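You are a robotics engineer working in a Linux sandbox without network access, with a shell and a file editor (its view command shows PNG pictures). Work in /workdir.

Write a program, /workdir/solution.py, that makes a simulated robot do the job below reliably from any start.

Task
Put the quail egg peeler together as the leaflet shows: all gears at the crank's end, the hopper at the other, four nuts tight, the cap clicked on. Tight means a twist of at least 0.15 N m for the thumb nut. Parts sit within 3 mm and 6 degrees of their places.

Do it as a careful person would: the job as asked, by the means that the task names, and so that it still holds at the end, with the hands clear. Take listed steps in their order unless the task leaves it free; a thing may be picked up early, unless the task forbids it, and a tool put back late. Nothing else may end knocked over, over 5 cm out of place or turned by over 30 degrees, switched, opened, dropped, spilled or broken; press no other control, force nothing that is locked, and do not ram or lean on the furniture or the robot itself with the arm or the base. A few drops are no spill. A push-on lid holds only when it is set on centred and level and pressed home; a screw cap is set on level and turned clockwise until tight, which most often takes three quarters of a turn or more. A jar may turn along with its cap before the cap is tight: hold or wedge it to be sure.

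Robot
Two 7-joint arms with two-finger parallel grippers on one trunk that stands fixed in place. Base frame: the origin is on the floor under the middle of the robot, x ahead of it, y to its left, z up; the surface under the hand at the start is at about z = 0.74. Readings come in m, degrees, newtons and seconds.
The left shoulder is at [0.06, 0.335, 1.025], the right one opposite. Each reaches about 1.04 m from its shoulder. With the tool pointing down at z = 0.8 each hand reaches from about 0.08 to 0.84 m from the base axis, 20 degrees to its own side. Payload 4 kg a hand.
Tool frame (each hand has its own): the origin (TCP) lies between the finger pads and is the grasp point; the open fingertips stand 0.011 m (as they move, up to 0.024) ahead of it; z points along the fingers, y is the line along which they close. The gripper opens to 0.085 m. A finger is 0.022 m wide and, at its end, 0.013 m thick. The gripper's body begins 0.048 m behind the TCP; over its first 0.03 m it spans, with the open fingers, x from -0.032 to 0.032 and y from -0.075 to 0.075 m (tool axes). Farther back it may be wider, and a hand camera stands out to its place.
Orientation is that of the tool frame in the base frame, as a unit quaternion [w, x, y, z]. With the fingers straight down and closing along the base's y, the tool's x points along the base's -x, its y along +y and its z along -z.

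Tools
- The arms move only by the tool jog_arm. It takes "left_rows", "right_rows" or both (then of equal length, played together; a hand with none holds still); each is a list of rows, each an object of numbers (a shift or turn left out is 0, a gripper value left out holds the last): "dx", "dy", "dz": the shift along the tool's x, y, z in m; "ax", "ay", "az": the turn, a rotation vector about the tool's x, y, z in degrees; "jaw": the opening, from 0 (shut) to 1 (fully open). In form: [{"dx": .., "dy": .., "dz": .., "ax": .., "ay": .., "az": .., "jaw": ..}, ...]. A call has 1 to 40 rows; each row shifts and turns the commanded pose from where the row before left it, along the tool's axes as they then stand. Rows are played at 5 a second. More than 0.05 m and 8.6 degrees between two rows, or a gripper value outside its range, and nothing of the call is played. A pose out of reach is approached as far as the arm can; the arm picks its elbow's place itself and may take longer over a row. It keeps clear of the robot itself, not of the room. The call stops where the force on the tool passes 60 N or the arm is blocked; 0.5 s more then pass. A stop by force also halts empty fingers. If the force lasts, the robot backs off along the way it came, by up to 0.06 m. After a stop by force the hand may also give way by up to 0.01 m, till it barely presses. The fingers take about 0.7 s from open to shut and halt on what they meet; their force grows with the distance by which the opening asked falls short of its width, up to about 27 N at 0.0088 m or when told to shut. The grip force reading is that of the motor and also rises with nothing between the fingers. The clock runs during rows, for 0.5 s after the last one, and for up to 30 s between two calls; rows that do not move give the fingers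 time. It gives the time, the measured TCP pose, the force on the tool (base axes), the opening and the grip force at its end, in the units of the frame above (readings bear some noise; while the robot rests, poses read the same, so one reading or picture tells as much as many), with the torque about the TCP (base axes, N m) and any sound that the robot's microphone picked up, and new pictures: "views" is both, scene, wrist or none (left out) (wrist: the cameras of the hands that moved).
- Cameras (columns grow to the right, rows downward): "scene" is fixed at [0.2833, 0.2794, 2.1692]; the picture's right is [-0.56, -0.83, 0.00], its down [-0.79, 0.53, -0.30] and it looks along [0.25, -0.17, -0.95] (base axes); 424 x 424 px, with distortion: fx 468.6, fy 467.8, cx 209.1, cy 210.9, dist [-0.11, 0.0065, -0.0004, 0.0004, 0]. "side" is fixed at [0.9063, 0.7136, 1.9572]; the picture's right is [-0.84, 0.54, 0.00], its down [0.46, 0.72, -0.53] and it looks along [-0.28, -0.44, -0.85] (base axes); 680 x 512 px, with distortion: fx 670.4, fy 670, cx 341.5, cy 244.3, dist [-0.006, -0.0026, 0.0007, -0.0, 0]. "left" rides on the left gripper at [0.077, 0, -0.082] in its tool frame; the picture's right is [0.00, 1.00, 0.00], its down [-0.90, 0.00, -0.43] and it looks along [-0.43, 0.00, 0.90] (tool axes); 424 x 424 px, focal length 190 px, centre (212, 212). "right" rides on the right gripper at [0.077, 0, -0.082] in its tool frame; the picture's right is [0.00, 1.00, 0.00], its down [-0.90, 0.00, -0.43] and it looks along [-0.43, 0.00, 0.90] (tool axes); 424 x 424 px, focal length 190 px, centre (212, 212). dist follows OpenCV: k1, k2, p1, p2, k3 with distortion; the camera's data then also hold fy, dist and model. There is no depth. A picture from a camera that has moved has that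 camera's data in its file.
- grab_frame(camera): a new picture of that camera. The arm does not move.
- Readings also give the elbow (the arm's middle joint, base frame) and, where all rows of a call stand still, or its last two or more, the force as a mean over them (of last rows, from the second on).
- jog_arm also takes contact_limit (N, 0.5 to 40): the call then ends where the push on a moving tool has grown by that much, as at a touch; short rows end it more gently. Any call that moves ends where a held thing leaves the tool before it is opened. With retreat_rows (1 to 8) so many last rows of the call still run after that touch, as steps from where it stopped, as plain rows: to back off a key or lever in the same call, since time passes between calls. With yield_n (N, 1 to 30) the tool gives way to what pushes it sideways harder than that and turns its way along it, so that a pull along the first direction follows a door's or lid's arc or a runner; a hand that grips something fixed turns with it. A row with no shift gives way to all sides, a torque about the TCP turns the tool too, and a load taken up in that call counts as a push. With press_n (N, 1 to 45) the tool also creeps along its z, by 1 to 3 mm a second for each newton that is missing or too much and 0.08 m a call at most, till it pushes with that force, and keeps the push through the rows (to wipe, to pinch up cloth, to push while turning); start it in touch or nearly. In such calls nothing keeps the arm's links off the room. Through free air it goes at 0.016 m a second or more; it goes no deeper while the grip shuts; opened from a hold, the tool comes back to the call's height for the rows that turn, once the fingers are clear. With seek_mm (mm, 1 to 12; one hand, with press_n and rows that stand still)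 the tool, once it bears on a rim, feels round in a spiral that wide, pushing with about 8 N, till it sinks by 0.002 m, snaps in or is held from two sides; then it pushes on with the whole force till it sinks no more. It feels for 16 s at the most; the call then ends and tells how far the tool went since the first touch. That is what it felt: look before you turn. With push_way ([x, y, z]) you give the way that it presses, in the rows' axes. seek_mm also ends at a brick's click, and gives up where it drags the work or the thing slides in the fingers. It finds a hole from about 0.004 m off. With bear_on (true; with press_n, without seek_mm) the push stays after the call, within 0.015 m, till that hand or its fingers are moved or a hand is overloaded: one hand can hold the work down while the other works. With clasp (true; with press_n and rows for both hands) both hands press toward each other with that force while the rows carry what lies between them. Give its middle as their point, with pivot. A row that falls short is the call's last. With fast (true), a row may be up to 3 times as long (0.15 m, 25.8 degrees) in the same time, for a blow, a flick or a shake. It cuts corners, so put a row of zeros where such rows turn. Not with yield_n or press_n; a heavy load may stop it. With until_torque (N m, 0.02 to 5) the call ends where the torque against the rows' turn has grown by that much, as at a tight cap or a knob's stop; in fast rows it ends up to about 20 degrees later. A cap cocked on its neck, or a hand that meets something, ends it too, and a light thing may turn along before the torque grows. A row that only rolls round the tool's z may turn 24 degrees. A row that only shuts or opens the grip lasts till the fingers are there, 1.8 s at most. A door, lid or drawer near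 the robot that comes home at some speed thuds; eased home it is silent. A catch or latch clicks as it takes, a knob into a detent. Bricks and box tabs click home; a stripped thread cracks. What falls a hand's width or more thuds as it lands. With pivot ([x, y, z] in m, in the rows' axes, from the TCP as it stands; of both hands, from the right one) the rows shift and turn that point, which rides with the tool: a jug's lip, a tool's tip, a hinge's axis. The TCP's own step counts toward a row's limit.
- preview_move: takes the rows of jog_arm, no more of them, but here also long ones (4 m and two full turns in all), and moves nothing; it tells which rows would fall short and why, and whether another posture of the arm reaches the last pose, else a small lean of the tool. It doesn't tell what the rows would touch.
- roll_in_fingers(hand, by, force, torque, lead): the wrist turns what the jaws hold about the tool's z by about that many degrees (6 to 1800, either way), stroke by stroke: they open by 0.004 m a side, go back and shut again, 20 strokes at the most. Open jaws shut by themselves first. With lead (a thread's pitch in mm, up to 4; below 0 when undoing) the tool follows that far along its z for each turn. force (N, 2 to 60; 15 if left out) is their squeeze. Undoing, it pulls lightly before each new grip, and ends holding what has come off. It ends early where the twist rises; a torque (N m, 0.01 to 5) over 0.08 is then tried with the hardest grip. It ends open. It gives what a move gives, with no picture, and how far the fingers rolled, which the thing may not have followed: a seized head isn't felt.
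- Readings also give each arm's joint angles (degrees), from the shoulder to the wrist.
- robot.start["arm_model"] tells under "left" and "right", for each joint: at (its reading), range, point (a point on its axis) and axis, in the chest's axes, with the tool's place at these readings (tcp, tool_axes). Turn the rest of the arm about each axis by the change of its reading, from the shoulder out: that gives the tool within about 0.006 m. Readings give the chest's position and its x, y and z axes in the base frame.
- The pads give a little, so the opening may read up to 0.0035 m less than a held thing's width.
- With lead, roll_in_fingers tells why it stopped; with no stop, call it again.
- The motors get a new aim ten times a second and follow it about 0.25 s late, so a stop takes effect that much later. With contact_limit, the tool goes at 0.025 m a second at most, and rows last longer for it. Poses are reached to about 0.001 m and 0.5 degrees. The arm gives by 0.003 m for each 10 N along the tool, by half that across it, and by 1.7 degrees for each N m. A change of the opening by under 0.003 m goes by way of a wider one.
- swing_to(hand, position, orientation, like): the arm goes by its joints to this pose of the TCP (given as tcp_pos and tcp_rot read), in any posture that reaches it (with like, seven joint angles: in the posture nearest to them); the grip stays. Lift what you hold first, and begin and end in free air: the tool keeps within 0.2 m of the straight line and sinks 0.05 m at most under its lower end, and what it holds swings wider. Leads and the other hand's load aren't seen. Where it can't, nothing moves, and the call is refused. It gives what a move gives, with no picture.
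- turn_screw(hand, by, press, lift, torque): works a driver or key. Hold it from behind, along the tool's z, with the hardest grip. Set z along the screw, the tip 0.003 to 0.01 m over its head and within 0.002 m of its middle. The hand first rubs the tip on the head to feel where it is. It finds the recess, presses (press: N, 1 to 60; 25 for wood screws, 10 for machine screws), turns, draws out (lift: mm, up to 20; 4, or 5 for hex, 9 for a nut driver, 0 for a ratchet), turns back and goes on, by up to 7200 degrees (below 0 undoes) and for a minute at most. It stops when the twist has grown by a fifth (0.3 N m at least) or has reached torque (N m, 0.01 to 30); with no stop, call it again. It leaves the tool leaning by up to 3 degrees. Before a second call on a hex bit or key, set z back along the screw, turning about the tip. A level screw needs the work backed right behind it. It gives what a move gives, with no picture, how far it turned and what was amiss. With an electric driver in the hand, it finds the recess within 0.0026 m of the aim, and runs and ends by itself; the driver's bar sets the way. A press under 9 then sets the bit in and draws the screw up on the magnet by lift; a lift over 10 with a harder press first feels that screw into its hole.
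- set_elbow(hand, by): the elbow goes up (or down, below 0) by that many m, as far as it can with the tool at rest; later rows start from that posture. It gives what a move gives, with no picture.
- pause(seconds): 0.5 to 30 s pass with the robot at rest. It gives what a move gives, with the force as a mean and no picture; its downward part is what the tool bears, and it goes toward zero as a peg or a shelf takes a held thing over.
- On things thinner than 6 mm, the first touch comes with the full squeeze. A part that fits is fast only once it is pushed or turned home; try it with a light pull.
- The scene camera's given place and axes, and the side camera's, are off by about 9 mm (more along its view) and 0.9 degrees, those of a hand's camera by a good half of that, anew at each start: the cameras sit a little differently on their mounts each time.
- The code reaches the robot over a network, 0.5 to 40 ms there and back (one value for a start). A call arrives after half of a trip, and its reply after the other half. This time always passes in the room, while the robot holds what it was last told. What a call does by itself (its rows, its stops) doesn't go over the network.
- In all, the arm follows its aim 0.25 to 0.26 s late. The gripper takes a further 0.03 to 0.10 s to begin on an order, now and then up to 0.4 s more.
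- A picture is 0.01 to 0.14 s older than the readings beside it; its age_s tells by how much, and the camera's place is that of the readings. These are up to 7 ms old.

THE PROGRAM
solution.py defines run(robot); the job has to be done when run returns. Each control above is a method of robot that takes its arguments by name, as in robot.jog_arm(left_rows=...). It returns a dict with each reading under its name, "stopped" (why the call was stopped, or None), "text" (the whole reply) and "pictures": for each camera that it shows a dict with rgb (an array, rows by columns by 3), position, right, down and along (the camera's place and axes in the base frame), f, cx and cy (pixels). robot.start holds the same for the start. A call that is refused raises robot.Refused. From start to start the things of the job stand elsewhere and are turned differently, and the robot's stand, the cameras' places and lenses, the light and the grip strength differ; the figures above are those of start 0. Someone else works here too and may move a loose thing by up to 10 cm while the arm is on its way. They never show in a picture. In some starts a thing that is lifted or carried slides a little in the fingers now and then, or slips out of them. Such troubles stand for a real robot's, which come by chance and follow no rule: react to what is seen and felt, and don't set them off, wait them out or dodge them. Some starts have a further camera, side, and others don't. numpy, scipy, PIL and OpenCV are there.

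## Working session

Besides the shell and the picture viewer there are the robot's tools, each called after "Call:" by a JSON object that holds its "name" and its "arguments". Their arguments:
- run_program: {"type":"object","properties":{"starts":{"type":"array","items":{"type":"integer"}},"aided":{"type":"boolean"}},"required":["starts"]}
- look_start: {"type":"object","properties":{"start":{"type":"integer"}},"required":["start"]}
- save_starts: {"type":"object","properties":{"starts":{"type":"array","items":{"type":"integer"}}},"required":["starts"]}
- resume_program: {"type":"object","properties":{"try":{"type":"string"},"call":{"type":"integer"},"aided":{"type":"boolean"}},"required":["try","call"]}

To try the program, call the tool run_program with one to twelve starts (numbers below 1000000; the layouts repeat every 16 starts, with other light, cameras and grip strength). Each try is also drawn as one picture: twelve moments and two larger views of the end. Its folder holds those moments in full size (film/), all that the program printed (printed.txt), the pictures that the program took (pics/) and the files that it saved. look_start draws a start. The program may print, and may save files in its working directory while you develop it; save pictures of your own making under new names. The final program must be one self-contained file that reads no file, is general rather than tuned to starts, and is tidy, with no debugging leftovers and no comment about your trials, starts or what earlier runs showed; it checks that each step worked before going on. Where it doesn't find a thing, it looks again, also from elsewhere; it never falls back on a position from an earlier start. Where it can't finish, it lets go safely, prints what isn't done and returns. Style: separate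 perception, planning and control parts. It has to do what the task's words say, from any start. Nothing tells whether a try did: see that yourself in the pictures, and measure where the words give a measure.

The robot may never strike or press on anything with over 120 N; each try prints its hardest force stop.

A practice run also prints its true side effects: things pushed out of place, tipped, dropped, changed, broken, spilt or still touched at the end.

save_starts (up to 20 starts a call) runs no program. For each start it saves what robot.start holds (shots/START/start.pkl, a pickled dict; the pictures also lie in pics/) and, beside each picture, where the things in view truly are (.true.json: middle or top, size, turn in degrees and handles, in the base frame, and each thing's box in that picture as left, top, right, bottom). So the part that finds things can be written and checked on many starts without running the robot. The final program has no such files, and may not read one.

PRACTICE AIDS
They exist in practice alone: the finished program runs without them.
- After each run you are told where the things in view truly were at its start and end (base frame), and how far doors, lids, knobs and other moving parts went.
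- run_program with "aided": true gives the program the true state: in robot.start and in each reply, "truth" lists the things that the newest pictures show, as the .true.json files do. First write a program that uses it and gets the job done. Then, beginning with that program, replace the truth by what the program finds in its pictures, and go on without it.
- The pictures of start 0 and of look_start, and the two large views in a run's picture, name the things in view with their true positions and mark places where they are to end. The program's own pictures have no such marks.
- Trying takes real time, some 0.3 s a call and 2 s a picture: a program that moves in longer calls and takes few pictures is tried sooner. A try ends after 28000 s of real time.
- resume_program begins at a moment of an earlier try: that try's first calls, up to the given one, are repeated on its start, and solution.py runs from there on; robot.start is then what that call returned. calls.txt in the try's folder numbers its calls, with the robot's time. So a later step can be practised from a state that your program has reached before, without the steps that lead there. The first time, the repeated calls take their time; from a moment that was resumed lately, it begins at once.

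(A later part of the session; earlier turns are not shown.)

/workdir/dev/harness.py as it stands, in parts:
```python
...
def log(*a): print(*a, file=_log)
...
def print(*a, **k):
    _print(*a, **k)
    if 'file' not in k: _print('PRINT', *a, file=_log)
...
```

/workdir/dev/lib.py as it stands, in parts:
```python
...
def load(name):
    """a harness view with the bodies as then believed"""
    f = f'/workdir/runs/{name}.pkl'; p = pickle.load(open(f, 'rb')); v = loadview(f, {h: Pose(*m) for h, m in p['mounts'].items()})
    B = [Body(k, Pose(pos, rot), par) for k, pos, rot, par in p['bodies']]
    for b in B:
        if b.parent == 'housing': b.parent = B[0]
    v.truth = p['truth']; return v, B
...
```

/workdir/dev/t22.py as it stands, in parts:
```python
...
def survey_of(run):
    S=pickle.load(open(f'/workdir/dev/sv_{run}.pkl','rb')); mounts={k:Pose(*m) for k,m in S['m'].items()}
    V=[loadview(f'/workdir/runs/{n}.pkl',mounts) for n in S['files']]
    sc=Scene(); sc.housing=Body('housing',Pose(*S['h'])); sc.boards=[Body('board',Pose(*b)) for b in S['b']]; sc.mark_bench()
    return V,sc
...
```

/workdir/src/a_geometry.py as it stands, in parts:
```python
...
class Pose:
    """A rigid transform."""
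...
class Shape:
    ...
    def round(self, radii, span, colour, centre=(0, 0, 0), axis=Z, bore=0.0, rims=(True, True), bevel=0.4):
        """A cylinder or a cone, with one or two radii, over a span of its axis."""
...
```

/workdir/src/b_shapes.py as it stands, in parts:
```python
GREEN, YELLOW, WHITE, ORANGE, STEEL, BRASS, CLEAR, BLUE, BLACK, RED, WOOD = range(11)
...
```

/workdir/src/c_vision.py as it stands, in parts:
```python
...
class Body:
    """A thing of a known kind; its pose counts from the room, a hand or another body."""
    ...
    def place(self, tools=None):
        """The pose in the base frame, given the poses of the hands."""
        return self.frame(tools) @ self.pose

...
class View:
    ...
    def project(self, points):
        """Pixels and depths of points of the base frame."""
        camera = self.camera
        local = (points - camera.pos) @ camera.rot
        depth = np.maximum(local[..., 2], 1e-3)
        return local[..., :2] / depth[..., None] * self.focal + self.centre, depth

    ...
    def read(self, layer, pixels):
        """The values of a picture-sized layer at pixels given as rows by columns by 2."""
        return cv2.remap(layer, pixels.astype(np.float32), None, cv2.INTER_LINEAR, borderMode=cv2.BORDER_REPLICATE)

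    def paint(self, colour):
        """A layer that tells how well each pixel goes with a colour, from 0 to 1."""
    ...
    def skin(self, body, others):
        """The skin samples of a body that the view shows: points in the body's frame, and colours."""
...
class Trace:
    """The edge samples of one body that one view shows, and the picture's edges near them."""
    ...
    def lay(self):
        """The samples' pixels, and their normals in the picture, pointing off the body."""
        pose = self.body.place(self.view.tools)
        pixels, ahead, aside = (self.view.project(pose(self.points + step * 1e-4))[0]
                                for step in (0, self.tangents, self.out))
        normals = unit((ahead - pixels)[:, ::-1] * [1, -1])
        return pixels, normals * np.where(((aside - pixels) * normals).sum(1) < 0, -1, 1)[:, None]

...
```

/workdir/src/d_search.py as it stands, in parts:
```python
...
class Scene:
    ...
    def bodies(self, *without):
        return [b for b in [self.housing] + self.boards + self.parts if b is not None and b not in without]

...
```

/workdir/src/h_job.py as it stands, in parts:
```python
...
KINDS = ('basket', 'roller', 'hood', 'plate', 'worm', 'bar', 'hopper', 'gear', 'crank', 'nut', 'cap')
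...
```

```bash
cd /workdir && cat dev/harness.py dev/mk.sh dev/ed.py dev/lg.sh dev/t22.py dev/t21.py dev/lib.py
```

```text
# ---- development harness (not part of the final program) ----
import pickle, time, os, io, traceback
RESUME = None
_log = open('log.txt', 'w', buffering=1); _n = dict(calls=0, pics=0, t=0., task='')
def log(*a): print(*a, file=_log)
def show(p): return f"{np.round(p.pos*1000,1).tolist()} yaw {heading(p.rot[:,0]):.1f} tilt {np.round(rotvec(align(Z,p.rot[:,2]))[:2],1).tolist()}"
class Proxy:
    def __init__(s, r): s.r = r; s.start = r.start; s.Refused = r.Refused; s.truth = r.start.get('truth')
    def __getattr__(s, name):
        def f(**kw):
            try: r = getattr(s.r, name)(**kw)
            except s.r.Refused as e: log('REFUSED', name, e); raise
            _n['calls'] += 1; s.truth = r.get('truth', s.truth)
            if name != 'grab_frame':
                _n['t'] = r['time_s']; h = kw.get('hand') or ('left' if 'left_rows' in kw else 'right'); rows = kw.get(h + '_rows', [])
                extra = [l for l in r['text'].split('\n') if l and not l.startswith(('left', 'right', 'chest', 'time_s', 'truth'))]
                log(f"   [{_n['calls']}] t={r['time_s']:.1f} {name if name != 'jog_arm' else len(rows)} {h[0]} {np.round(np.array(r[h+'_tcp_pos'])*1000,1).tolist()} w={r[h+'_width']*1000:.1f} F={r[h+'_ft_force']} Tz={r[h+'_wrist_torque'][2]} j={np.round(r[h+'_joint angles']).astype(int).tolist()}", ' | '.join(extra)[:300])
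            return r
        return f
_look = Rig.look
def look(self, hand):
    pic = dict(self.robot.grab_frame(camera=hand)['pictures'][hand]); _n['pics'] += 1; name = f"v{_n['pics']:03d}"
    w = {k: self.width(k) for k in HANDS}
    v = View(pic, hand, self.tools(), w, self.mounts); v.name = name
    sc = JOB.scene
    pickle.dump(dict(pic, hand=hand, tools={k: (t.pos, t.rot) for k, t in self.tools().items()}, widths=w, mounts={h: (m.pos, m.rot) for h, m in self.mounts.items()}, truth=self.robot.truth, task=_n['task'],
                     bodies=[(b.kind, b.pose.pos, b.pose.rot, b.parent if not isinstance(b.parent, Body) else 'housing') for b in sc.bodies()]), open(name + '.pkl', 'wb'))
    log(f"   [{_n['calls']}] picture {name} lag {(v.given @ CAMERA.inv()).gap(self.tool(hand))[0]*1000:.1f}")
    return v
Rig.look = look
def true_of(body, tools=None):
    T = JOB.rig.robot.truth or []
    c = body.place(tools or JOB.rig.tools())(body.shape.middle); T = [t for t in T if body.kind in t['name'].split()[-1]]
    if not T: return ''
    t = min(T, key=lambda t: np.linalg.norm(t['centre'] - c)); return f"true-fit {np.round((t['centre'] - c) * 1000, 1).tolist()} yaw {t['yaw']} tilt {t['tilt']}"
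_refit = refit
def refit(views, body, others, *a, **k):
    was = body.pose; t0 = time.time(); r = _refit(views, body, others, *a, **k)
    d = Pose(body.pose(body.shape.middle) - was(body.shape.middle), body.pose.rot @ was.rot.T)
    log(f"  refit {body.kind} {r:.2f} n={support(views, body, others)[1]:.0f} {'in hand' if isinstance(body.parent, str) else show(body.pose)} moved {np.round(d.pos*1000,1).tolist()} {np.round(rotvec(d.rot),1).tolist()} {true_of(body, views[-1].tools)} {time.time()-t0:.1f}s"); return r
_search = search
def search(views, kind, *a, **k):
    t0 = time.time(); r = _search(views, kind, *a, **k); log(f'  search {kind} {time.time()-t0:.0f}s')
    for q, b in r[:k.get('count', 1) + 1]: log(f'     {q:.2f} {show(b.pose)} {true_of(b)}')
    return r
def traced(cls, name, say):
    f = getattr(cls, name)
    def g(self, *a, **k):
        t0 = time.time(); r = f(self, *a, **k); log(f'  {name}', say(self, r, *a), f'{time.time()-t0:.0f}s'); return r
    setattr(cls, name, g)
def plan_text(p): return p and f"{p.hand} cost {p.cost:.1f} grip {np.round(p.grip.held.pos*1000).tolist()} tilt {angle(p.grip.held.rot[:,2], -Z):.0f} skew {p.grip.held.gap(p.grip.approach)[1]:.0f}"
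traced(Planner, 'assignment', lambda s, r, *a: f'{show(r[0].pose)} {plan_text(r[1])}')
traced(Planner, 'pull', lambda s, r, g, *a: f'{show(g)} {plan_text(r)}')
traced(Observer, 'calibrate', lambda s, r, h: f'{h} {show(s.scene.housing.pose)} {[round(float(support([v], s.scene.housing)[0]), 2) for v in r]} mount {np.round(r[0].mounts[h].pos*1000,1)} {np.round(rotvec(r[0].mounts[h].rot),2)}')
traced(Observer, 'survey', lambda s, r, *a: ''.join(f'\n      {b.kind} {show(b.pose)}' for b in s.scene.bodies()))
traced(Observer, 'watch_housing', lambda s, r, v: f'{r} {np.round(support(v, s.scene.housing, s.scene.bodies()), 2)} {show(s.scene.housing.pose)} {true_of(s.scene.housing)}')
traced(Observer, 'refine', lambda s, r, v, b: f'{b.kind} {r:.2f} {show(b.pose)} {true_of(b)}')
_feel = Mover.feel
def feel(self, goal, *a, **k):
    r = _feel(self, goal, *a, **k); log('  feel:', r, 'off', np.round((self.tool.pos - goal.pos) * 1000, 1).tolist(), show(JOB.scene.housing.pose.inv() @ self.load.place(self.rig.tools())) if self.load else ''); return r
Mover.feel = feel
class Saver(pickle.Pickler):
    def persistent_id(s, o):
        if isinstance(o, Proxy): return ('robot',)
        if isinstance(o, type) and globals().get(o.__name__) is o and o.__name__ != 'Rotation': return ('class', o.__name__)
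        if isinstance(o, Shape):
            for k, v in SHAPES.items():
                if v is o: return ('shape', k)
class Loader(pickle.Unpickler):
    def persistent_load(s, i): return s.robot if i[0] == 'robot' else globals()[i[1]] if i[0] == 'class' else SHAPES[i[1]]
_persist = Job.persist; _index = [0]
def persist(self, name, method, arguments):
    i = _index[0]; _index[0] += 1
    if RESUME and i < RESUME[1]: return True
    if STOP is not None and i > STOP: return True
    if name in SKIP: return True
    _n['task'] = f'{i} {name}'; log(f"TASK {i} {name} {arguments} after call {_n['calls']} t={_n['t']:.0f} wall {time.strftime('%H:%M:%S')}")
    Saver(open(f'state_{i:02d}.pkl', 'wb')).dump(self)
    return i == STOP or _persist(self, name, method, arguments)
Job.persist = persist
_print = print
def print(*a, **k):
    _print(*a, **k)
    if 'file' not in k: _print('PRINT', *a, file=_log)
STOP = None
SKIP = ()
def run(robot):
    global JOB
    robot = Proxy(robot)
    if RESUME:
        L = Loader(open(f'/workdir/runs/{RESUME[0]}/state_{RESUME[1]:02d}.pkl', 'rb')); L.robot = robot; JOB = L.load()
        if 'left_tcp_pos' in robot.start: JOB.rig.state = robot.start
        _n['calls'] = RESUME[2]
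    else: JOB = Job(robot)
    try: JOB.run()
    except Exception: log(traceback.format_exc()); raise
    log(f"END t={_n['t']:.0f} wall {time.strftime('%H:%M:%S')}")
#!/bin/bash
# usage: mk.sh [final | python lines appended to the harness]
cd /workdir
if [ "$1" = final ]; then cat src/[a-z]_*.py > solution.py; else (cat src/[a-z]_*.py dev/harness.py; echo "$1") > solution.py; fi
cd /tmp && python -c "exec(open('/workdir/solution.py').read())" && echo ok
def sub(f, a, b):
    f = [x for x in __import__('glob').glob('/workdir/src/' + f + '_*.py')][0] if len(f) == 1 else f
    s = open(f).read(); assert s.count(a) == 1, (f, a, s.count(a)); open(f, 'w').write(s.replace(a, b))
#!/bin/bash
# lg.sh run from_task [to_task]: the log without plain moves
awk -v a="$2" -v b="${3:-99}" '/^TASK/{on=($2>=a && $2<=b)} on' /workdir/runs/$1/log.txt | grep -v -E '^   \[[0-9]+\] t=.*\] $' | sed -E 's/ j=\[[^]]*\]//; s/: the force on the tool changed.*/ touch/; s/ lag [0-9.]+//; s/ [0-9.]+s$//; s/-0\.0([],])/0\1/g; s/([[ ])0\.0([],])/\10\2/g; s/, /,/g' | cut -c1-${W:-190}
# candidates of the survey with their features and labels
exec(open('/workdir/dev/lib.py').read())
def survey_of(run):
    S=pickle.load(open(f'/workdir/dev/sv_{run}.pkl','rb')); mounts={k:Pose(*m) for k,m in S['m'].items()}
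    V=[loadview(f'/workdir/runs/{n}.pkl',mounts) for n in S['files']]
    sc=Scene(); sc.housing=Body('housing',Pose(*S['h'])); sc.boards=[Body('board',Pose(*b)) for b in S['b']]; sc.mark_bench()
    return V,sc
def label(b,T):
    return any(t.kind==b.kind and np.linalg.norm(t.pose(t.shape.middle)-b.pose(b.shape.middle))<0.007 and (b.kind in SMALL or alike(b.kind,t.pose,b.pose,0.007,25)) for t in T)
def outside(views,body,others):
    vals=[]
    for v in views:
        t=Trace(v,body,others)
        if t.rim.sum()<3: continue
        px,n=t.lay(); c=np.bincount(body.shape.skin[:,6].astype(int)[body.shape.skin[:,6]!=CLEAR]).argmax()
        vals+=list(v.read(v.paint(c),(px+n*3.5)[None,t.rim])[0])
    return np.mean(vals) if vals else 1
if __name__=='__main__':
  for run in sys.argv[1:]:
    V,sc=survey_of(run); T=truth(int(run.split('start')[1])); wide=V[:4]; views=wide+V[8:10]+V[14:16]; around=V[4:8]+V[10:14]; rows=[]
    for kind in KINDS:
        count=sum(s.kind==kind for s in STEPS); scanned=views+around[1:3] if kind in SMALL else wide; t0=time.time()
        found=search(scanned,kind,lambda s:beyond(sc.bench,s)<0.05,sc.bodies(),count=count,witnesses=[v for v in views if v not in scanned])
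        vs=scanned+[v for v in views if v not in scanned]; txt=''
        for r,b in found[:count+3]:
            f=[]
            for BALANCE in (0,0.5,0.7,0.9): f.append(support(vs,b,sc.bodies())[0])
            BALANCE=0.7
            rows.append((run,kind,label(b,T),r,f,support(vs,b,sc.bodies())[1],colouring(vs,b,sc.bodies()),outside(vs,b,sc.bodies()),b.pose.pos,b.pose.rot)); txt+=f" {r:.2f}{'+' if rows[-1][2] else ''}"
        print(run,kind,txt,f'{time.time()-t0:.0f}s',flush=True)
        sc.parts+=[b for r,b in found[:count] if r>.45]
    pickle.dump(rows,open(f'/workdir/dev/cand_{run}.pkl','wb'))
# offline calibration on stored surveys; caches housing, mounts and boards
exec(open('/workdir/dev/lib.py').read())
for run in sys.argv[1:]:
    mounts={h:Pose() for h in HANDS}
    V=[loadview(f'/workdir/runs/{run}/v{n:03d}.pkl',mounts) for n in range(1,15 if run.endswith('35') else 17)]
    if run.endswith('35'): V=[loadview(f'/workdir/runs/{run}/v{n:03d}.pkl',mounts) for n in range(15,31)]
    h=load(f'{run}/v{19 if run.endswith("35") else 5:03d}')[1][0]
    boards=sorted(find_boards(V[:4]),key=lambda b:b.pose.pos[1])
    for hand,vs in (('right',V[4:8]),('left',V[10:14])):
        if vs[0].hand!=hand: continue
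        t0=time.time(); a=calibrate(vs,h)
        print(run,hand,f'{a:.2f}',show(h.pose),np.round(mounts[hand].pos*1000,1),np.round(rotvec(mounts[hand].rot),2),f'{time.time()-t0:.0f}s',flush=True)
    pickle.dump(dict(files=[v.name for v in V],h=(h.pose.pos,h.pose.rot),m={k:(m.pos,m.rot) for k,m in mounts.items()},b=[(b.pose.pos,b.pose.rot) for b in boards]),open(f'/workdir/dev/sv_{run}.pkl','wb'))
import glob, pickle, sys, os, time
from PIL import Image, ImageDraw
for f in sorted(glob.glob('/workdir/src/[a-z]_*.py')):
    exec(compile(open(f).read(), f, 'exec'), globals())
def quat(q): return Rotation.from_quat([q[1], q[2], q[3], q[0]]).as_matrix()
CAM_IN_TOOL = Pose([0.077, 0, -0.082], Rotation.from_matrix(np.array([[0, 1, 0], [-0.9025, 0, -0.4306], [-0.4306, 0, 0.9025]]).T).as_matrix())
def oldview(name, mounts):
    run, n = name.split('/'); p = pickle.load(open(glob.glob(f'/workdir/runs/{run}_*/{n}.pkl')[0], 'rb'))
    k = int(n.split('_')[1]); hand = 'left' if (k < 32 if run == '004' else k < 14) else 'right'
    r = p['reply']
    if hand + '_tcp_pos' in r:
        tools = {hand: Pose(r[hand + '_tcp_pos'], quat(r[hand + '_tcp_rot']))}; w = {hand: max(r[hand + '_width'], 0)}
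    else:
        u, _, vt = np.linalg.svd(np.c_[p['right'], p['down'], p['along']])
        tools = {hand: Pose(p['position'], u @ vt) @ CAM_IN_TOOL.inv()}; w = {hand: .085}
    v = View(p, hand, tools, w, mounts); v.name = name; v.rgb = p['rgb']; return v
def draw(view, bodies, others=(), s=4, crop=True, pad=15, edges=True):
    rgb = getattr(view, 'rgb', None)
    if rgb is None: rgb = view.image.clip(0, 255).astype(np.uint8)
    pts = []
    for b in bodies:
        t = Trace(view, b, list(bodies) + list(others))
        if not len(t): continue
        t.search(2); m, w, _ = t.errors(1.0)
        pts += [(p, n, mm, ww, r) for p, n, mm, ww, r in zip(t.pixels, t.normals, m, w, t.rim)]
    x0 = y0 = 0; x1 = y1 = 424
    if crop is True and pts:
        P = np.array([p[0] for p in pts]); x0, y0 = np.maximum(P.min(0) - pad, 0).astype(int); x1, y1 = np.minimum(P.max(0) + pad, 424).astype(int)
    elif isinstance(crop, tuple): x0, y0, x1, y1 = crop
    if s > 20: s = s / max(x1 - x0, y1 - y0)
    im = Image.fromarray(rgb[y0:y1, x0:x1]).resize((int((x1 - x0) * s), int((y1 - y0) * s)), Image.BICUBIC); d = ImageDraw.Draw(im)
    for p, n, m, w, r in pts if edges else []:
        q = (p - [x0, y0] + .5) * s; t = np.array([n[1], -n[0]]) * max(2, s * .6)
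        d.line([tuple(q - t), tuple(q + t)], fill=((255, 0, 255) if r else (0, 90, 255)) if w > .15 else (255, 0, 0))
    d.text((3, 3), getattr(view, 'name', ''), fill=(255, 255, 0))
    return im
def sheet(ims, cols, out='/workdir/v/a.png'):
    rows = [ims[i:i + cols] for i in range(0, len(ims), cols)]
    W = Image.new('RGB', (max(sum(i.width + 3 for i in r) for r in rows), sum(max(i.height for i in r) + 3 for r in rows))); y = 0
    for r in rows:
        x = 0
        for m in r: W.paste(m, (x, y)); x += m.width + 3
        y += max(i.height for i in r) + 3
    W.save(out)
def show(p): return f"{np.round(p.pos*1000,2).tolist()} yaw {heading(p.rot[:,0]):.2f} tilt {np.round(rotvec(align(Z,p.rot[:,2]))[:2],2).tolist()}"
def faces(views, body, others=()):
    """per solid and face: how far the pictures say that it lies farther out (mm)"""
    keys = {}; rows = []
    sh = body.shape
    for v in views:
        t = Trace(v, body, others)
        if not len(t): continue
        t.search(2.5); m, w, local = t.errors(1.0)
        rate = np.c_[t.normals, -(t.normals * local[:, :2]).sum(1) / local[:, 2]] * v.focal / local[:, 2:]
        g = rate @ v.camera.rot.T @ body.place(v.tools).rot * MM
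        for i in range(len(t)):
            k = t.solid[i]; C = sh.corners[k]; lo, hi = C.min(0), C.max(0); mid = (lo + hi) / 2; p = t.points[i]; e = []
            if len(C) == 24:
                a = sh.hulls[k][-2, :3]; ai = int(np.abs(a).argmax()); d = p - mid; d[ai] = 0
                e.append(((k, 'r', round(np.linalg.norm(d) / MM / 2) * 2 if np.linalg.norm(d) < .75 * (hi - lo)[ai - 1] / 2 else 'out'), g[i] @ unit(d)))
                if abs(t.tangents[i] @ a) < .5: s = p[ai] > mid[ai]; e.append(((k, 'xyz'[ai], round((hi if s else lo)[ai] / MM, 1)), g[i, ai]))
            else:
                for ai in range(3):
                    if abs(t.tangents[i, ai]) < .1: s = p[ai] > mid[ai]; e.append(((k, 'xyz'[ai], round((hi if s else lo)[ai] / MM, 1)), g[i, ai]))
            rows.append((e, m[i], w[i]))
            for kk, _ in e: keys.setdefault(kk, len(keys))
    A = np.zeros((len(rows), len(keys)))
    for i, (e, m, w) in enumerate(rows):
        for kk, c in e: A[i, keys[kk]] = c
    b = np.array([r[1] for r in rows]); w = np.array([r[2] for r in rows])
    N = A.T @ (A * w[:, None]) + np.eye(len(keys)) * .1; x = np.linalg.solve(N, A.T @ (w * b)); sd = np.sqrt(np.diag(np.linalg.inv(N)))
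    out = {}
    for kk, j in keys.items():
        if sd[j] < .5: out.setdefault(kk[0], []).append(f"{kk[1]}{kk[2]}:{x[j]:+.2f}")
    for k in sorted(out): print('  ', k, ' '.join(sorted(out[k])))
def names(run, pat): return [f"{run}/{os.path.basename(f)[:-4]}" for f in sorted(glob.glob(f'/workdir/runs/{run}_*/{pat}.pkl'))]
import json
KIND = {'peeler housing': 'housing', 'shell basket': 'basket', 'bearing plate': 'plate', 'clamp bar': 'bar', 'rubber roller': 'roller', 'feed worm': 'worm', 'peeler hood': 'hood', 'egg hopper': 'hopper', 'crown gear': 'gear', 'crank': 'crank', 'thumb nut': 'nut'}
def truth(k):
    seen = []
    for f in sorted(glob.glob(f'/workdir/shots/{k % 16}/pics/*.true.json')):
        t = json.load(open(f)); t = t if isinstance(t, list) else t['things']
        for e in t:
            if e['name'] in KIND and not any(e['name'] == o['name'] and np.allclose(e['centre'], o['centre'], atol=2e-3) for o in seen): seen.append(e)
    out = []
    for e in seen:
        kind = KIND[e['name']]; R = turn(Z, [v for kk, v in e.items() if 'turn' in kk or 'yaw' in kk][0])
        out.append(Body(kind, Pose(np.array(e['centre']) - R @ SHAPES[kind].middle, R)))
    return out
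def loadview(f, mounts):
    p = pickle.load(open(f, 'rb'))
    v = View(p, p['hand'], {h: Pose(*t) for h, t in p['tools'].items()}, p['widths'], mounts); v.rgb = p['rgb']; v.name = '/'.join(f.split('/')[-2:])[:-4]; return v
def loadviews(run, pat, mounts): return [loadview(f, mounts) for f in sorted(glob.glob(f'/workdir/runs/{run}/{pat}.pkl'))]
def load(name):
    """a harness view with the bodies as then believed"""
    f = f'/workdir/runs/{name}.pkl'; p = pickle.load(open(f, 'rb')); v = loadview(f, {h: Pose(*m) for h, m in p['mounts'].items()})
    B = [Body(k, Pose(pos, rot), par) for k, pos, rot, par in p['bodies']]
    for b in B:
        if b.parent == 'housing': b.parent = B[0]
    v.truth = p['truth']; return v, B
def nearest(B, kind, v, point=None):
    point = v.tools[v.hand].pos if point is None else np.array(point)
    return min((b for b in B if b.kind == kind), key=lambda b: np.linalg.norm(b.place(v.tools).pos - point))
```

```bash
cd /workdir && ls dev/cand_* dev/sv_* | tr '\n' ' '; cat > dev/t23.py <<'E'
# adaptive bleed features on cached candidates
exec(open('/workdir/dev/t22.py').read().split("if __name__")[0])
def feats(views,body,others):
    same=[];agree=[]
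    for v in views:
        t=Trace(v,body,others); pts,cols=v.skin(body,others)
        if t.rim.sum()<3 or len(pts)<3: continue
        c=np.bincount(body.shape.skin[:,6].astype(int)[body.shape.skin[:,6]!=CLEAR]).argmax()
        if (cols==c).sum()<3: continue
        own=v.read(v.image,v.project(body.place(v.tools)(pts[cols==c]))[0][None])[0]
        px,n=t.lay(); out=v.read(v.image,(px+n*3.5)[None,t.rim])[0]
        ch=lambda a:(a+8)/(a+8).sum(-1,keepdims=True)
        d=np.linalg.norm(ch(out)-np.median(ch(own),0),axis=1)
        dl=np.abs(np.log((out.sum(1)+20)/(np.median(own.sum(1))+20)))
        p=v.read(v.paint(c),(px+n*3.5)[None,t.rim])[0]
        same+=list(np.c_[np.exp(-(d/.03)**2/2),np.exp(-(d/.03)**2/2-(dl/.3)**2/2),p,p*np.exp(-(d/.05)**2/2)])
    return np.mean(same,0) if same else np.ones(4)
R=[]
for f in sorted(glob.glob('/workdir/dev/cand_*.pkl')):
    rows=pickle.load(open(f,'rb')); V,sc=survey_of(rows[0][0]); views=V[:4]+V[8:10]+V[14:16]
    for r in rows:
        if r[3]>0.35: R.append((r[0],r[1],r[2],r[3],feats(views,Body(r[1],Pose(r[8],r[9])),sc.bodies()),r[8]))
pickle.dump(R,open('/workdir/dev/f23.pkl','wb'))
for k in KINDS:
    for lab in (True,False):
        F=np.array([r[4] for r in R if r[1]==k and r[2]==lab and (lab or r[3]>.45)])
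        if len(F): print(k,lab,len(F),*[np.round(np.percentile(F[:,j],(50,90,100) if lab else (0,10,50)),2) for j in range(4)])
E
OMP_NUM_THREADS=1 python dev/t23.py
```

```text
dev/cand_014_start13.pkl dev/cand_014_start2.pkl dev/cand_014_start7.pkl dev/cand_018_start22.pkl dev/cand_018_start24.pkl dev/cand_018_start29.pkl dev/cand_018_start32.pkl dev/cand_019_start34.pkl dev/cand_019_start35.pkl dev/cand_019_start36.pkl dev/cand_019_start37.pkl dev/cand_019_start39.pkl dev/cand_019_start42.pkl dev/cand_019_start43.pkl dev/sv_014_start13.pkl dev/sv_014_start16.pkl dev/sv_014_start2.pkl dev/sv_014_start7.pkl dev/sv_018_start22.pkl dev/sv_018_start24.pkl dev/sv_018_start29.pkl dev/sv_018_start32.pkl dev/sv_019_start33.pkl dev/sv_019_start34.pkl dev/sv_019_start35.pkl dev/sv_019_start36.pkl dev/sv_019_start37.pkl dev/sv_019_start39.pkl dev/sv_019_start42.pkl dev/sv_019_start43.pkl basket True 14 [0.19 0.25 0.26] [0.14 0.21 0.23] [0.38 0.44 0.45] [0.2  0.3  0.33]
basket False 3 [0.28 0.29 0.33] [0.23 0.24 0.25] [0.5 0.5 0.5] [0.34 0.35 0.4 ]
roller True 28 [0.03 0.06 0.09] [0.   0.03 0.07] [0.19 0.3  0.4 ] [0.04 0.05 0.06]
hood True 14 [0.23 0.31 0.43] [0.18 0.26 0.42] [0.19 0.37 0.4 ] [0.15 0.29 0.35]
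hood False 5 [0.26 0.3  0.39] [0.17 0.2  0.3 ] [0.21 0.22 0.43] [0.18 0.19 0.37]
plate True 28 [0.28 0.33 0.37] [0.15 0.19 0.22] [0.21 0.29 0.32] [0.19 0.25 0.28]
plate False 16 [0.16 0.24 0.62] [0.13 0.17 0.51] [0.21 0.32 0.61] [0.16 0.23 0.57]
worm True 14 [0.06 0.09 0.15] [0.02 0.06 0.08] [0.05 0.06 0.07] [0.04 0.05 0.05]
worm False 19 [0.03 0.37 0.57] [0.   0.27 0.5 ] [0.16 0.36 0.52] [0.06 0.3  0.5 ]
bar True 27 [0.04 0.1  0.21] [0.   0.04 0.1 ] [0.02 0.08 0.21] [0.01 0.04 0.11]
bar False 35 [0.12 0.21 0.64] [0.09 0.14 0.54] [0.1  0.31 0.84] [0.08 0.23 0.69]
hopper True 14 [0.12 0.14 0.15] [0.01 0.02 0.02] [0.03 0.06 0.09] [0.01 0.03 0.04]
gear True 14 [0.31 0.34 0.36] [0.21 0.24 0.25] [0.47 0.55 0.57] [0.32 0.38 0.41]
gear False 7 [0.38 0.4  0.45] [0.14 0.22 0.34] [0.37 0.48 0.63] [0.25 0.32 0.39]
crank True 14 [0.06 0.21 0.25] [0.05 0.19 0.24] [0.13 0.18 0.24] [0.06 0.08 0.11]
crank False 4 [0.15 0.16 0.21] [0.1  0.12 0.18] [0.41 0.42 0.42] [0.15 0.16 0.19]
nut True 40 [0.11 0.26 0.36] [0.03 0.19 0.25] [0.35 0.59 0.64] [0.13 0.25 0.3 ]
nut False 49 [0.   0.13 0.57] [0.   0.08 0.42] [0.26 0.33 0.73] [0.02 0.12 0.59]
cap False 18 [0.02 0.03 0.24] [0.   0.   0.15] [0.   0.02 0.36] [0.   0.01 0.12]
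```

```bash
cd /workdir && cat > /tmp/a.py <<'E'
import pickle,numpy as np
R=pickle.load(open('/workdir/dev/f23.pkl','rb'))
for j in (0,3):
  print('feature',j)
  for k in ('basket','hood','plate','worm','bar','hopper','gear','crank','nut','cap'):
    m=lambda r:r[3]*(1-np.clip(r[4][j]-(.3 if j==0 else .25),0,.6))
    T=sorted(m(r) for r in R if r[1]==k and r[2]); F=sorted((m(r) for r in R if r[1]==k and not r[2]),reverse=True)
    print(k,np.round(T[:4],2),np.round(F[:24 if k in('nut','cap') else 4],2))
for r in R:
    if r[1]=='nut' and not r[2] and r[3]*(1-np.clip(r[4][0]-.3,0,.6))>.5: print(r[0],round(r[3],2),np.round(r[4],2),np.round(r[5]*1000))
E
python /tmp/a.py
```

```text
feature 0
basket [0.71 0.71 0.72 0.77] [0.53 0.48 0.45 0.41]
hood [0.53 0.79 0.79 0.82] [0.47 0.45 0.44 0.43]
plate [0.69 0.77 0.82 0.82] [0.48 0.47 0.46 0.39]
worm [0.79 0.79 0.8  0.8 ] [0.57 0.56 0.54 0.53]
bar [0.79 0.83 0.84 0.85] [0.63 0.59 0.58 0.57]
hopper [0.63 0.64 0.66 0.66] [0.34]
gear [0.69 0.69 0.73 0.76] [0.46 0.45 0.43 0.41]
crank [0.6  0.71 0.75 0.78] [0.55 0.46 0.46 0.45]
nut [0.58 0.63 0.72 0.73] [0.93 0.92 0.92 0.9  0.87 0.87 0.85 0.84 0.81 0.8  0.8  0.75 0.63 0.59
 0.55 0.52 0.51 0.51 0.49 0.46 0.44 0.4  0.4  0.39]
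cap [] [0.84 0.83 0.82 0.8  0.79 0.79 0.78 0.77 0.76 0.75 0.73 0.72 0.66 0.62
 0.61 0.38 0.36 0.28 0.24]
feature 3
basket [0.71 0.71 0.72 0.73] [0.47 0.42 0.42 0.41]
hood [0.54 0.76 0.79 0.8 ] [0.47 0.47 0.43 0.42]
plate [0.75 0.77 0.81 0.82] [0.48 0.47 0.46 0.44]
worm [0.79 0.79 0.8  0.8 ] [0.58 0.56 0.54 0.54]
bar [0.79 0.83 0.84 0.85] [0.63 0.59 0.57 0.55]
hopper [0.63 0.64 0.66 0.66] [0.37]
gear [0.66 0.67 0.68 0.69] [0.54 0.43 0.42 0.42]
crank [0.6  0.71 0.75 0.78] [0.55 0.46 0.46 0.45]
nut [0.58 0.63 0.72 0.73] [0.93 0.92 0.92 0.9  0.87 0.87 0.85 0.84 0.81 0.8  0.8  0.75 0.63 0.59
 0.52 0.51 0.49 0.49 0.47 0.46 0.43 0.42 0.41 0.4 ]
cap [] [0.84 0.83 0.82 0.81 0.81 0.8  0.79 0.78 0.77 0.76 0.73 0.72 0.67 0.66
 0.62 0.37 0.3  0.24 0.23]
014_start13 0.75 [0.01 0.   0.28 0.03] [ 518. -377.  744.]
014_start2 0.8 [0.17 0.13 0.34 0.12] [ 472. -232.  748.]
014_start2 0.61 [0.46 0.32 0.89 0.61] [545. 416. 748.]
014_start7 0.93 [0.   0.   0.41 0.02] [ 529. -487.  740.]
018_start22 0.84 [0.21 0.16 0.49 0.22] [ 418. -208.  747.]
018_start24 0.85 [0.16 0.11 0.44 0.13] [ 459. -241.  748.]
018_start24 0.69 [0.49 0.31 0.87 0.62] [547. 424. 755.]
018_start29 0.63 [0.01 0.01 0.3  0.04] [ 517. -376.  743.]
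018_start32 0.92 [0.14 0.12 0.56 0.21] [ 451. -402.  740.]
019_start34 0.87 [0.2  0.15 0.45 0.18] [ 471. -233.  748.]
019_start35 0.9 [0.12 0.07 0.56 0.2 ] [ 483. -344.  742.]
019_start35 0.52 [0.09 0.04 0.26 0.12] [526. 283. 747.]
019_start36 0.81 [0.19 0.13 0.34 0.1 ] [ 485. -355.  747.]
019_start37 0.92 [0.18 0.12 0.36 0.19] [ 455. -307.  747.]
019_start37 0.51 [0.16 0.12 0.33 0.18] [546. 267. 746.]
019_start39 0.59 [0.21 0.16 0.48 0.12] [ 529. -488.  739.]
019_start42 0.87 [0.14 0.1  0.69 0.18] [ 387. -403.  738.]
019_start43 0.8 [0.21 0.15 0.34 0.17] [ 503. -278.  742.]
```

```bash
cd /workdir && cat > /tmp/b.py <<'E'
import glob,re,collections,numpy as np
D=collections.defaultdict(list)
for f in glob.glob('/workdir/runs/01[89]_*/log.txt'):
    task=0
    for l in open(f):
        if l.startswith('TASK'): task=int(l.split()[1])
        m=re.match(r'  refine (\w+) ([\d.]+)',l)
        if m: D[m[1],'survey' if task==0 else 'grasp'].append(float(m[2]))
        m=re.match(r'  refit (\w+) ([\d.]+) n=(\d+) in hand',l)
        if m: D[m[1],'held'].append(float(m[2]))
for k in sorted(D): v=sorted(D[k]); print(k,len(v),v[:6],np.median(v))
E
python /tmp/b.py; grep -n "seek\|snap" runs/019_start3[457]/log.txt runs/019_start43/log.txt | cut -c1-260 | tail -22
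```

```text
('bar', 'grasp') 27 [0.25, 0.42, 0.5, 0.52, 0.52, 0.54] 0.69
('bar', 'held') 38 [0.29, 0.29, 0.3, 0.3, 0.3, 0.3] 0.79
('bar', 'survey') 14 [0.56, 0.62, 0.77, 0.78, 0.79, 0.88] 0.88
('basket', 'grasp') 13 [0.79, 0.81, 0.86, 0.87, 0.87, 0.87] 0.92
('basket', 'held') 18 [0.75, 0.76, 0.76, 0.77, 0.78, 0.78] 0.795
('basket', 'survey') 7 [0.75, 0.78, 0.8, 0.83, 0.84, 0.88] 0.83
('cap', 'grasp') 18 [0.32, 0.34, 0.71, 0.74, 0.76, 0.8] 0.81
('cap', 'held') 40 [0.35, 0.36, 0.44, 0.46, 0.56, 0.56] 0.62
('cap', 'survey') 7 [0.73, 0.77, 0.79, 0.82, 0.82, 0.83] 0.82
('crank', 'grasp') 4 [0.85, 0.86, 0.87, 0.9] 0.865
('crank', 'held') 8 [0.62, 0.63, 0.68, 0.69, 0.71, 0.72] 0.7
('crank', 'survey') 7 [0.63, 0.73, 0.76, 0.83, 0.89, 0.9] 0.83
('gear', 'grasp') 7 [0.12, 0.71, 0.76, 0.77, 0.77, 0.77] 0.77
('gear', 'held') 10 [0.64, 0.65, 0.65, 0.69, 0.69, 0.7] 0.695
('gear', 'survey') 7 [0.73, 0.76, 0.76, 0.78, 0.81, 0.83] 0.78
('hood', 'grasp') 8 [0.71, 0.71, 0.75, 0.75, 0.83, 0.84] 0.79
('hood', 'held') 27 [0.63, 0.76, 0.78, 0.79, 0.79, 0.79] 0.81
('hood', 'survey') 7 [0.74, 0.82, 0.82, 0.87, 0.87, 0.89] 0.87
('hopper', 'grasp') 4 [0.63, 0.7, 0.76, 0.85] 0.73
('hopper', 'held') 10 [0.61, 0.65, 0.66, 0.67, 0.72, 0.75] 0.735
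('hopper', 'survey') 7 [0.64, 0.66, 0.66, 0.7, 0.71, 0.72] 0.7
('nut', 'grasp') 28 [0.08, 0.33, 0.44, 0.44, 0.47, 0.48] 0.83
('nut', 'held') 57 [0.42, 0.47, 0.54, 0.58, 0.59, 0.62] 0.81
('nut', 'survey') 28 [0.59, 0.62, 0.69, 0.71, 0.73, 0.75] 0.82
('plate', 'grasp') 12 [0.72, 0.73, 0.76, 0.78, 0.78, 0.79] 0.795
('plate', 'held') 40 [0.61, 0.62, 0.62, 0.65, 0.65, 0.66] 0.735
('plate', 'survey') 14 [0.76, 0.78, 0.78, 0.82, 0.86, 0.86] 0.87
('roller', 'grasp') 12 [0.7, 0.77, 0.78, 0.78, 0.78, 0.79] 0.795
('roller', 'held') 36 [0.73, 0.76, 0.79, 0.8, 0.8, 0.8] 0.83
('roller', 'survey') 14 [0.68, 0.71, 0.72, 0.75, 0.79, 0.8] 0.81
('worm', 'grasp') 6 [0.62, 0.71, 0.73, 0.75, 0.76, 0.77] 0.74
('worm', 'held') 18 [0.53, 0.58, 0.6, 0.6, 0.63, 0.64] 0.655
('worm', 'survey') 7 [0.64, 0.78, 0.8, 0.8, 0.83, 0.86] 0.8
runs/019_start34/log.txt:919:   [492] t=941.7 2 l [674.1, 165.4, 891.8] w=17.5 F=[-0.4, 1.3, 0.1] Tz=0.02 j=[38, 50, 24, 65, 7, 62, -84] the left tool went since the first touch: [0.0018, 0.003, -0.0021] | heard: snap | stopped in row 2 (left hand): it sank an
runs/019_start34/log.txt:971:   [526] t=1005.7 2 l [681.4, 178.2, 888.4] w=18.0 F=[-3.2, -0.1, -0.1] Tz=-0.04 j=[8, 56, 7, 49, -23, 81, -71] the left tool went since the first touch: [-0.0004, 0.0004, -0.001] | heard: snap | stopped in row 2 (left hand): it sa
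runs/019_start34/log.txt:1003:   [546] t=1036.3 2 l [682.1, 176.9, 887.8] w=17.7 F=[-1.8, -0.5, -0.5] Tz=-0.02 j=[18, 54, 12, 50, -10, 78, -66] the left tool went since the first touch: [-0.0001, -0.0001, -0.001] | heard: snap | stopped in row 2 (left hand): i
runs/019_start34/log.txt:1033:   [565] t=1060.8 7 l [680.6, 174.7, 890.1] w=17.8 F=[-0.3, 1.4, -1.7] Tz=-0.03 j=[18, 53, 12, 51, -10, 77, -66] heard: snap | stopped in row 7 (left hand): the force on the tool changed by as much as was asked; the commanded pose
runs/019_start37/log.txt:657:   [346] t=632.1 5 l [581.1, -39.2, 891.2] w=17.8 F=[-1.3, 0.4, 9.8] Tz=-0.02 j=[26, 54, -24, 52, 19, 76, 66] heard: snap
runs/019_start43/log.txt:690:   [356] t=722.7 2 l [442.6, 145.7, 887.8] w=17.4 F=[0.3, 0.0, -0.8] Tz=0.03 j=[9, 33, -37, 103, 36, 59, 52] the left tool went since the first touch: [0.0, 0.0002, -0.0009] | heard: snap | stopped in row 2 (left hand): it sank and
runs/019_start43/log.txt:724:   [378] t=750.8 5 l [444.8, 150.9, 891.2] w=17.6 F=[-4.1, 0.2, 10.6] Tz=-0.03 j=[-1, 31, -37, 103, 22, 53, 52] heard: snap
```

```bash
cd /workdir && W=200 dev/lg.sh 019_start37 26 27 | tail -32; sed -n 672,700p runs/019_start43/log.txt | sed -E 's/ j=\[[^]]*\]//' | cut -c1-330
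```

```text
  watch_housing True [  0.87 203.  ] [561.0,83.0,739.9] yaw -81.3 tilt [-0.1,0] true-fit [0.7,-0.3,0.1] yaw -81.0 tilt 0
   [340] picture v087
  refit cap 0.83 n=23 in hand moved [0,0.2,0] [0,0,0] 
  watch_housing True [  0.88 390.6 ] [561.2,83.1,739.8] yaw -81.3 tilt [-0.1,0] true-fit [0.5,-0.4,0.2] yaw -81.0 tilt 0
   [343] t=627.5 7 l [580.9,-38.7,892.5] w=17.8 F=[0.5,0,1.1] Tz=-0.02 stopped in row 7 (left hand) touch
  feel: True off [0.1,0.5,4.9] [123.4,0.1,123.9] yaw 60.1 tilt [0,0.3]
   [346] t=632.1 5 l [581.1,-39.2,891.2] w=17.8 F=[-1.3,0.4,9.8] Tz=-0.02 heard: snap
   [350] picture v088
  watch_housing True [  0.9 203.8] [561.3,83.0,739.7] yaw -81.5 tilt [-0.1,0] true-fit [0.5,-0.3,0.2] yaw -81.0 tilt 0
  refit cap 0.78 n=28 [123.8,0.4,122.0] yaw 60.0 tilt [0,0] moved [-0.2,0,0] [0,0,0] 
TASK 27 checking the peeler () after call 350 t=636 wall 17:10:25
   [352] picture v089
   [354] picture v090
   [356] picture v091
  watch_housing True [  0.86 338.2 ] [560.9,83.1,739.7] yaw -81.3 tilt [-0.1,0] true-fit [0.8,-0.4,0.2] yaw -81.0 tilt 0
  refit bar 0.88 n=99 [85.3,-0.4,76.1] yaw -90.0 tilt [0,0] moved [0.1,-0.4,0] [0,0,0] true-fit [0.6,-0.8,0] yaw 9.0 tilt 3
  refit bar 0.86 n=98 [-86.0,-0.3,75.7] yaw -89.9 tilt [0.1,0] moved [-0.6,-0.2,-0.2] [0,0,0.2] true-fit [0.5,-1.2,0.8] yaw 9.0 tilt 0
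  refit nut 0.90 n=121 [84.9,67.9,90.0] yaw 105.0 tilt [0,0] moved [-0.2,0.2,0.1] [0,0,0] true-fit [-132.9,-21.6,0.1] yaw -120.0 tilt 0
PRINT The nut is not seen in its place.
  refit nut 0.90 n=119 [85.1,-68.3,89.9] yaw 105.0 tilt [0,0] moved [0.1,-0.3,0] [0,0,0] true-fit [1.7,-0.8,0.1] yaw -120.0 tilt 0
PRINT The nut is not seen in its place.
  refit nut 0.89 n=117 [-85.1,68.0,90.1] yaw 120.0 tilt [0,0] moved [-0.5,0.1,0] [0,0,0] true-fit [0.8,-0.7,0.4] yaw -153.0 tilt 0
PRINT The nut is not seen in its place.
  refit nut 0.90 n=122 [-84.9,-68.3,90.1] yaw 90.0 tilt [0,0] moved [-0.1,-0.1,0.2] [0,0,0] true-fit [0.5,-0.9,0.3] yaw -104.0 tilt 0
PRINT The nut is not seen in its place.
  refit hood 0.86 n=266 [0.4,0.6,47.8] yaw 0.2 tilt [0.1,-0.1] moved [-0.3,-0.2,-0.1] [-0.2,-0.1,0.1] true-fit [0.5,-1.0,0.4] yaw -81.0 tilt 0
  refit hopper 0.92 n=182 [-38.4,0,100.6] yaw 60.1 tilt [0.2,0] moved [-0.5,0.2,0] [0,0,0] true-fit [1.0,-1.3,-0.6] yaw -111.0 tilt 0
  refit gear 0.73 n=181 [124.0,0.1,59.7] yaw 45.0 tilt [-0.1,-0.1] moved [-0.5,0.1,-0.1] [-0.1,-0.2,0] true-fit [1.2,-0.7,0.3] yaw -46.0 tilt 0
  refit crank 0.86 n=185 [123.5,-0.2,108.9] yaw -0.3 tilt [0.6,1.1] moved [-1.2,-0.2,1.0] [0.7,-2.8,0.2] true-fit [1.1,-1.1,-0.4] yaw -82.0 tilt 2
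  refit cap 0.89 n=90 [124.0,-0.1,122.8] yaw 60.0 tilt [0,0] moved [0.2,-0.4,0.8] [0,0,0] 
PRINT The peeler is put together.
END t=653 wall 17:10:39
  feel: True off [-0.6, -0.3, 15.2] [124.5, 0.6, 134.1] yaw 74.8 tilt [0.4, -0.1]
   [345] t=700.7 2 l [439.9, 143.5, 889.0] w=17.4 F=[0.6, -1.5, 2.4] Tz=0.0 the left tool went since the first touch: [-0.0013, -0.0018, -0.0081] | stopped in row 2 (left hand): it sank and bears again, or is held from two sides; the commanded pose is now the measured one
   [346] t=701.8 3 l [441.7, 145.5, 902.0] w=17.4 F=[0.1, -0.7, 1.0] Tz=0.03 
   [347] t=704.1 7 l [441.5, 146.3, 902.1] w=17.4 F=[-0.4, -0.2, -0.6] Tz=0.0 
   [348] picture v097 lag 1.5
  refit cap 0.58 n=27 in hand moved [-0.2, -0.0, -0.0] [0.0, -0.1, -0.0]  0.6s
  watch_housing True [  0.85 209.2 ] [560.6, 104.6, 740.2] yaw 158.1 tilt [-0.0, 0.0] true-fit [-0.7, -0.2, -0.2] yaw 158.0 tilt 0 0s
   [349] t=706.0 2 l [442.4, 145.7, 903.1] w=17.4 F=[0.4, -0.5, -0.7] Tz=0.0 
   [350] t=707.3 7 l [442.0, 145.9, 897.7] w=17.4 F=[-0.6, -0.1, 0.4] Tz=-0.01 stopped in row 4 (left hand): the force on the tool changed by as much as was asked; the commanded pose now lies on the row's line, as far along as the tool got
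  feel: True off [0.3, 0.1, 15.6] [123.6, -0.1, 134.6] yaw 74.9 tilt [0.2, 0.1]
   [351] t=714.9 2 l [439.8, 143.9, 888.7] w=17.4 F=[0.0, -1.1, 2.5] Tz=-0.01 the left tool went since the first touch: [-0.0023, -0.0017, -0.0086] | stopped in row 2 (left hand): it sank and bears again, or is held from two sides; the commanded pose is now the measured one
   [352] t=716.2 3 l [441.8, 145.6, 903.1] w=17.4 F=[0.2, -1.0, -0.4] Tz=0.03 
   [353] t=718.4 7 l [442.5, 145.8, 902.3] w=17.4 F=[0.0, 0.4, -0.2] Tz=0.01 
   [354] picture v098 lag 1.3
  refit cap 0.64 n=22 in hand moved [0.1, -0.0, 0.5] [-0.0, -10.9, 0.0]  0.7s
  watch_housing True [  0.86 213.  ] [560.5, 104.5, 740.3] yaw 158.1 tilt [-0.1, 0.0] true-fit [-0.6, -0.1, -0.3] yaw 158.0 tilt 0 0s
   [355] t=721.1 6 l [442.5, 145.6, 889.3] w=17.4 F=[0.3, -0.3, -0.1] Tz=0.03 stopped in row 6 (left hand): the force on the tool changed by as much as was asked; the commanded pose now lies on the row's line, as far along as the tool got
  feel: True off [-1.0, -0.8, 5.7] [124.2, 1.2, 124.9] yaw 86.5 tilt [-2.6, 0.5]
   [356] t=722.7 2 l [442.6, 145.7, 887.8] w=17.4 F=[0.3, 0.0, -0.8] Tz=0.03 the left tool went since the first touch: [0.0, 0.0002, -0.0009] | heard: snap | stopped in row 2 (left hand): it sank and bears again, or is held from two sides; the commanded pose is now the measured one
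   [357] t=724.2 5 l [442.6, 145.7, 887.6] w=17.4 F=[-1.5, 1.6, 6.6] Tz=0.04 
   [358] t=725.8 5 l [442.6, 145.6, 887.6] w=17.4 F=[-3.1, 0.0, 10.5] Tz=0.05 
   [359] t=727.3 5 l [442.5, 145.6, 887.5] w=17.4 F=[-4.5, 2.3, 17.2] Tz=0.06 
   [360] t=728.9 5 l [442.6, 145.7, 887.5] w=17.4 F=[0.2, 0.3, 2.0] Tz=0.03 
   [361] t=729.8 1 l [442.8, 145.6, 886.5] w=25.7 F=[-0.3, -0.1, 0.1] Tz=-0.01 
   [362] t=731.7 7 l [440.1, 138.9, 956.2] w=25.7 F=[-0.5, 0.6, -0.4] Tz=0.0 
   [363] picture v099 lag 1.4
  watch_housing True [  0.87 248.6 ] [560.2, 104.4, 740.3] yaw 158.2 tilt [-0.1, 0.0] true-fit [-0.3, -0.0, -0.3] yaw 158.0 tilt 0 0s
  refit cap 0.84 n=34 [123.7, 0.2, 122.2] yaw 90.0 tilt [-0.0, 0.0] moved [-0.4, -0.9, 0.2] [-0.0, 0.0, -0.0]  0.1s
PRINT While fitting the cap: the cap does not sit in its place.
```

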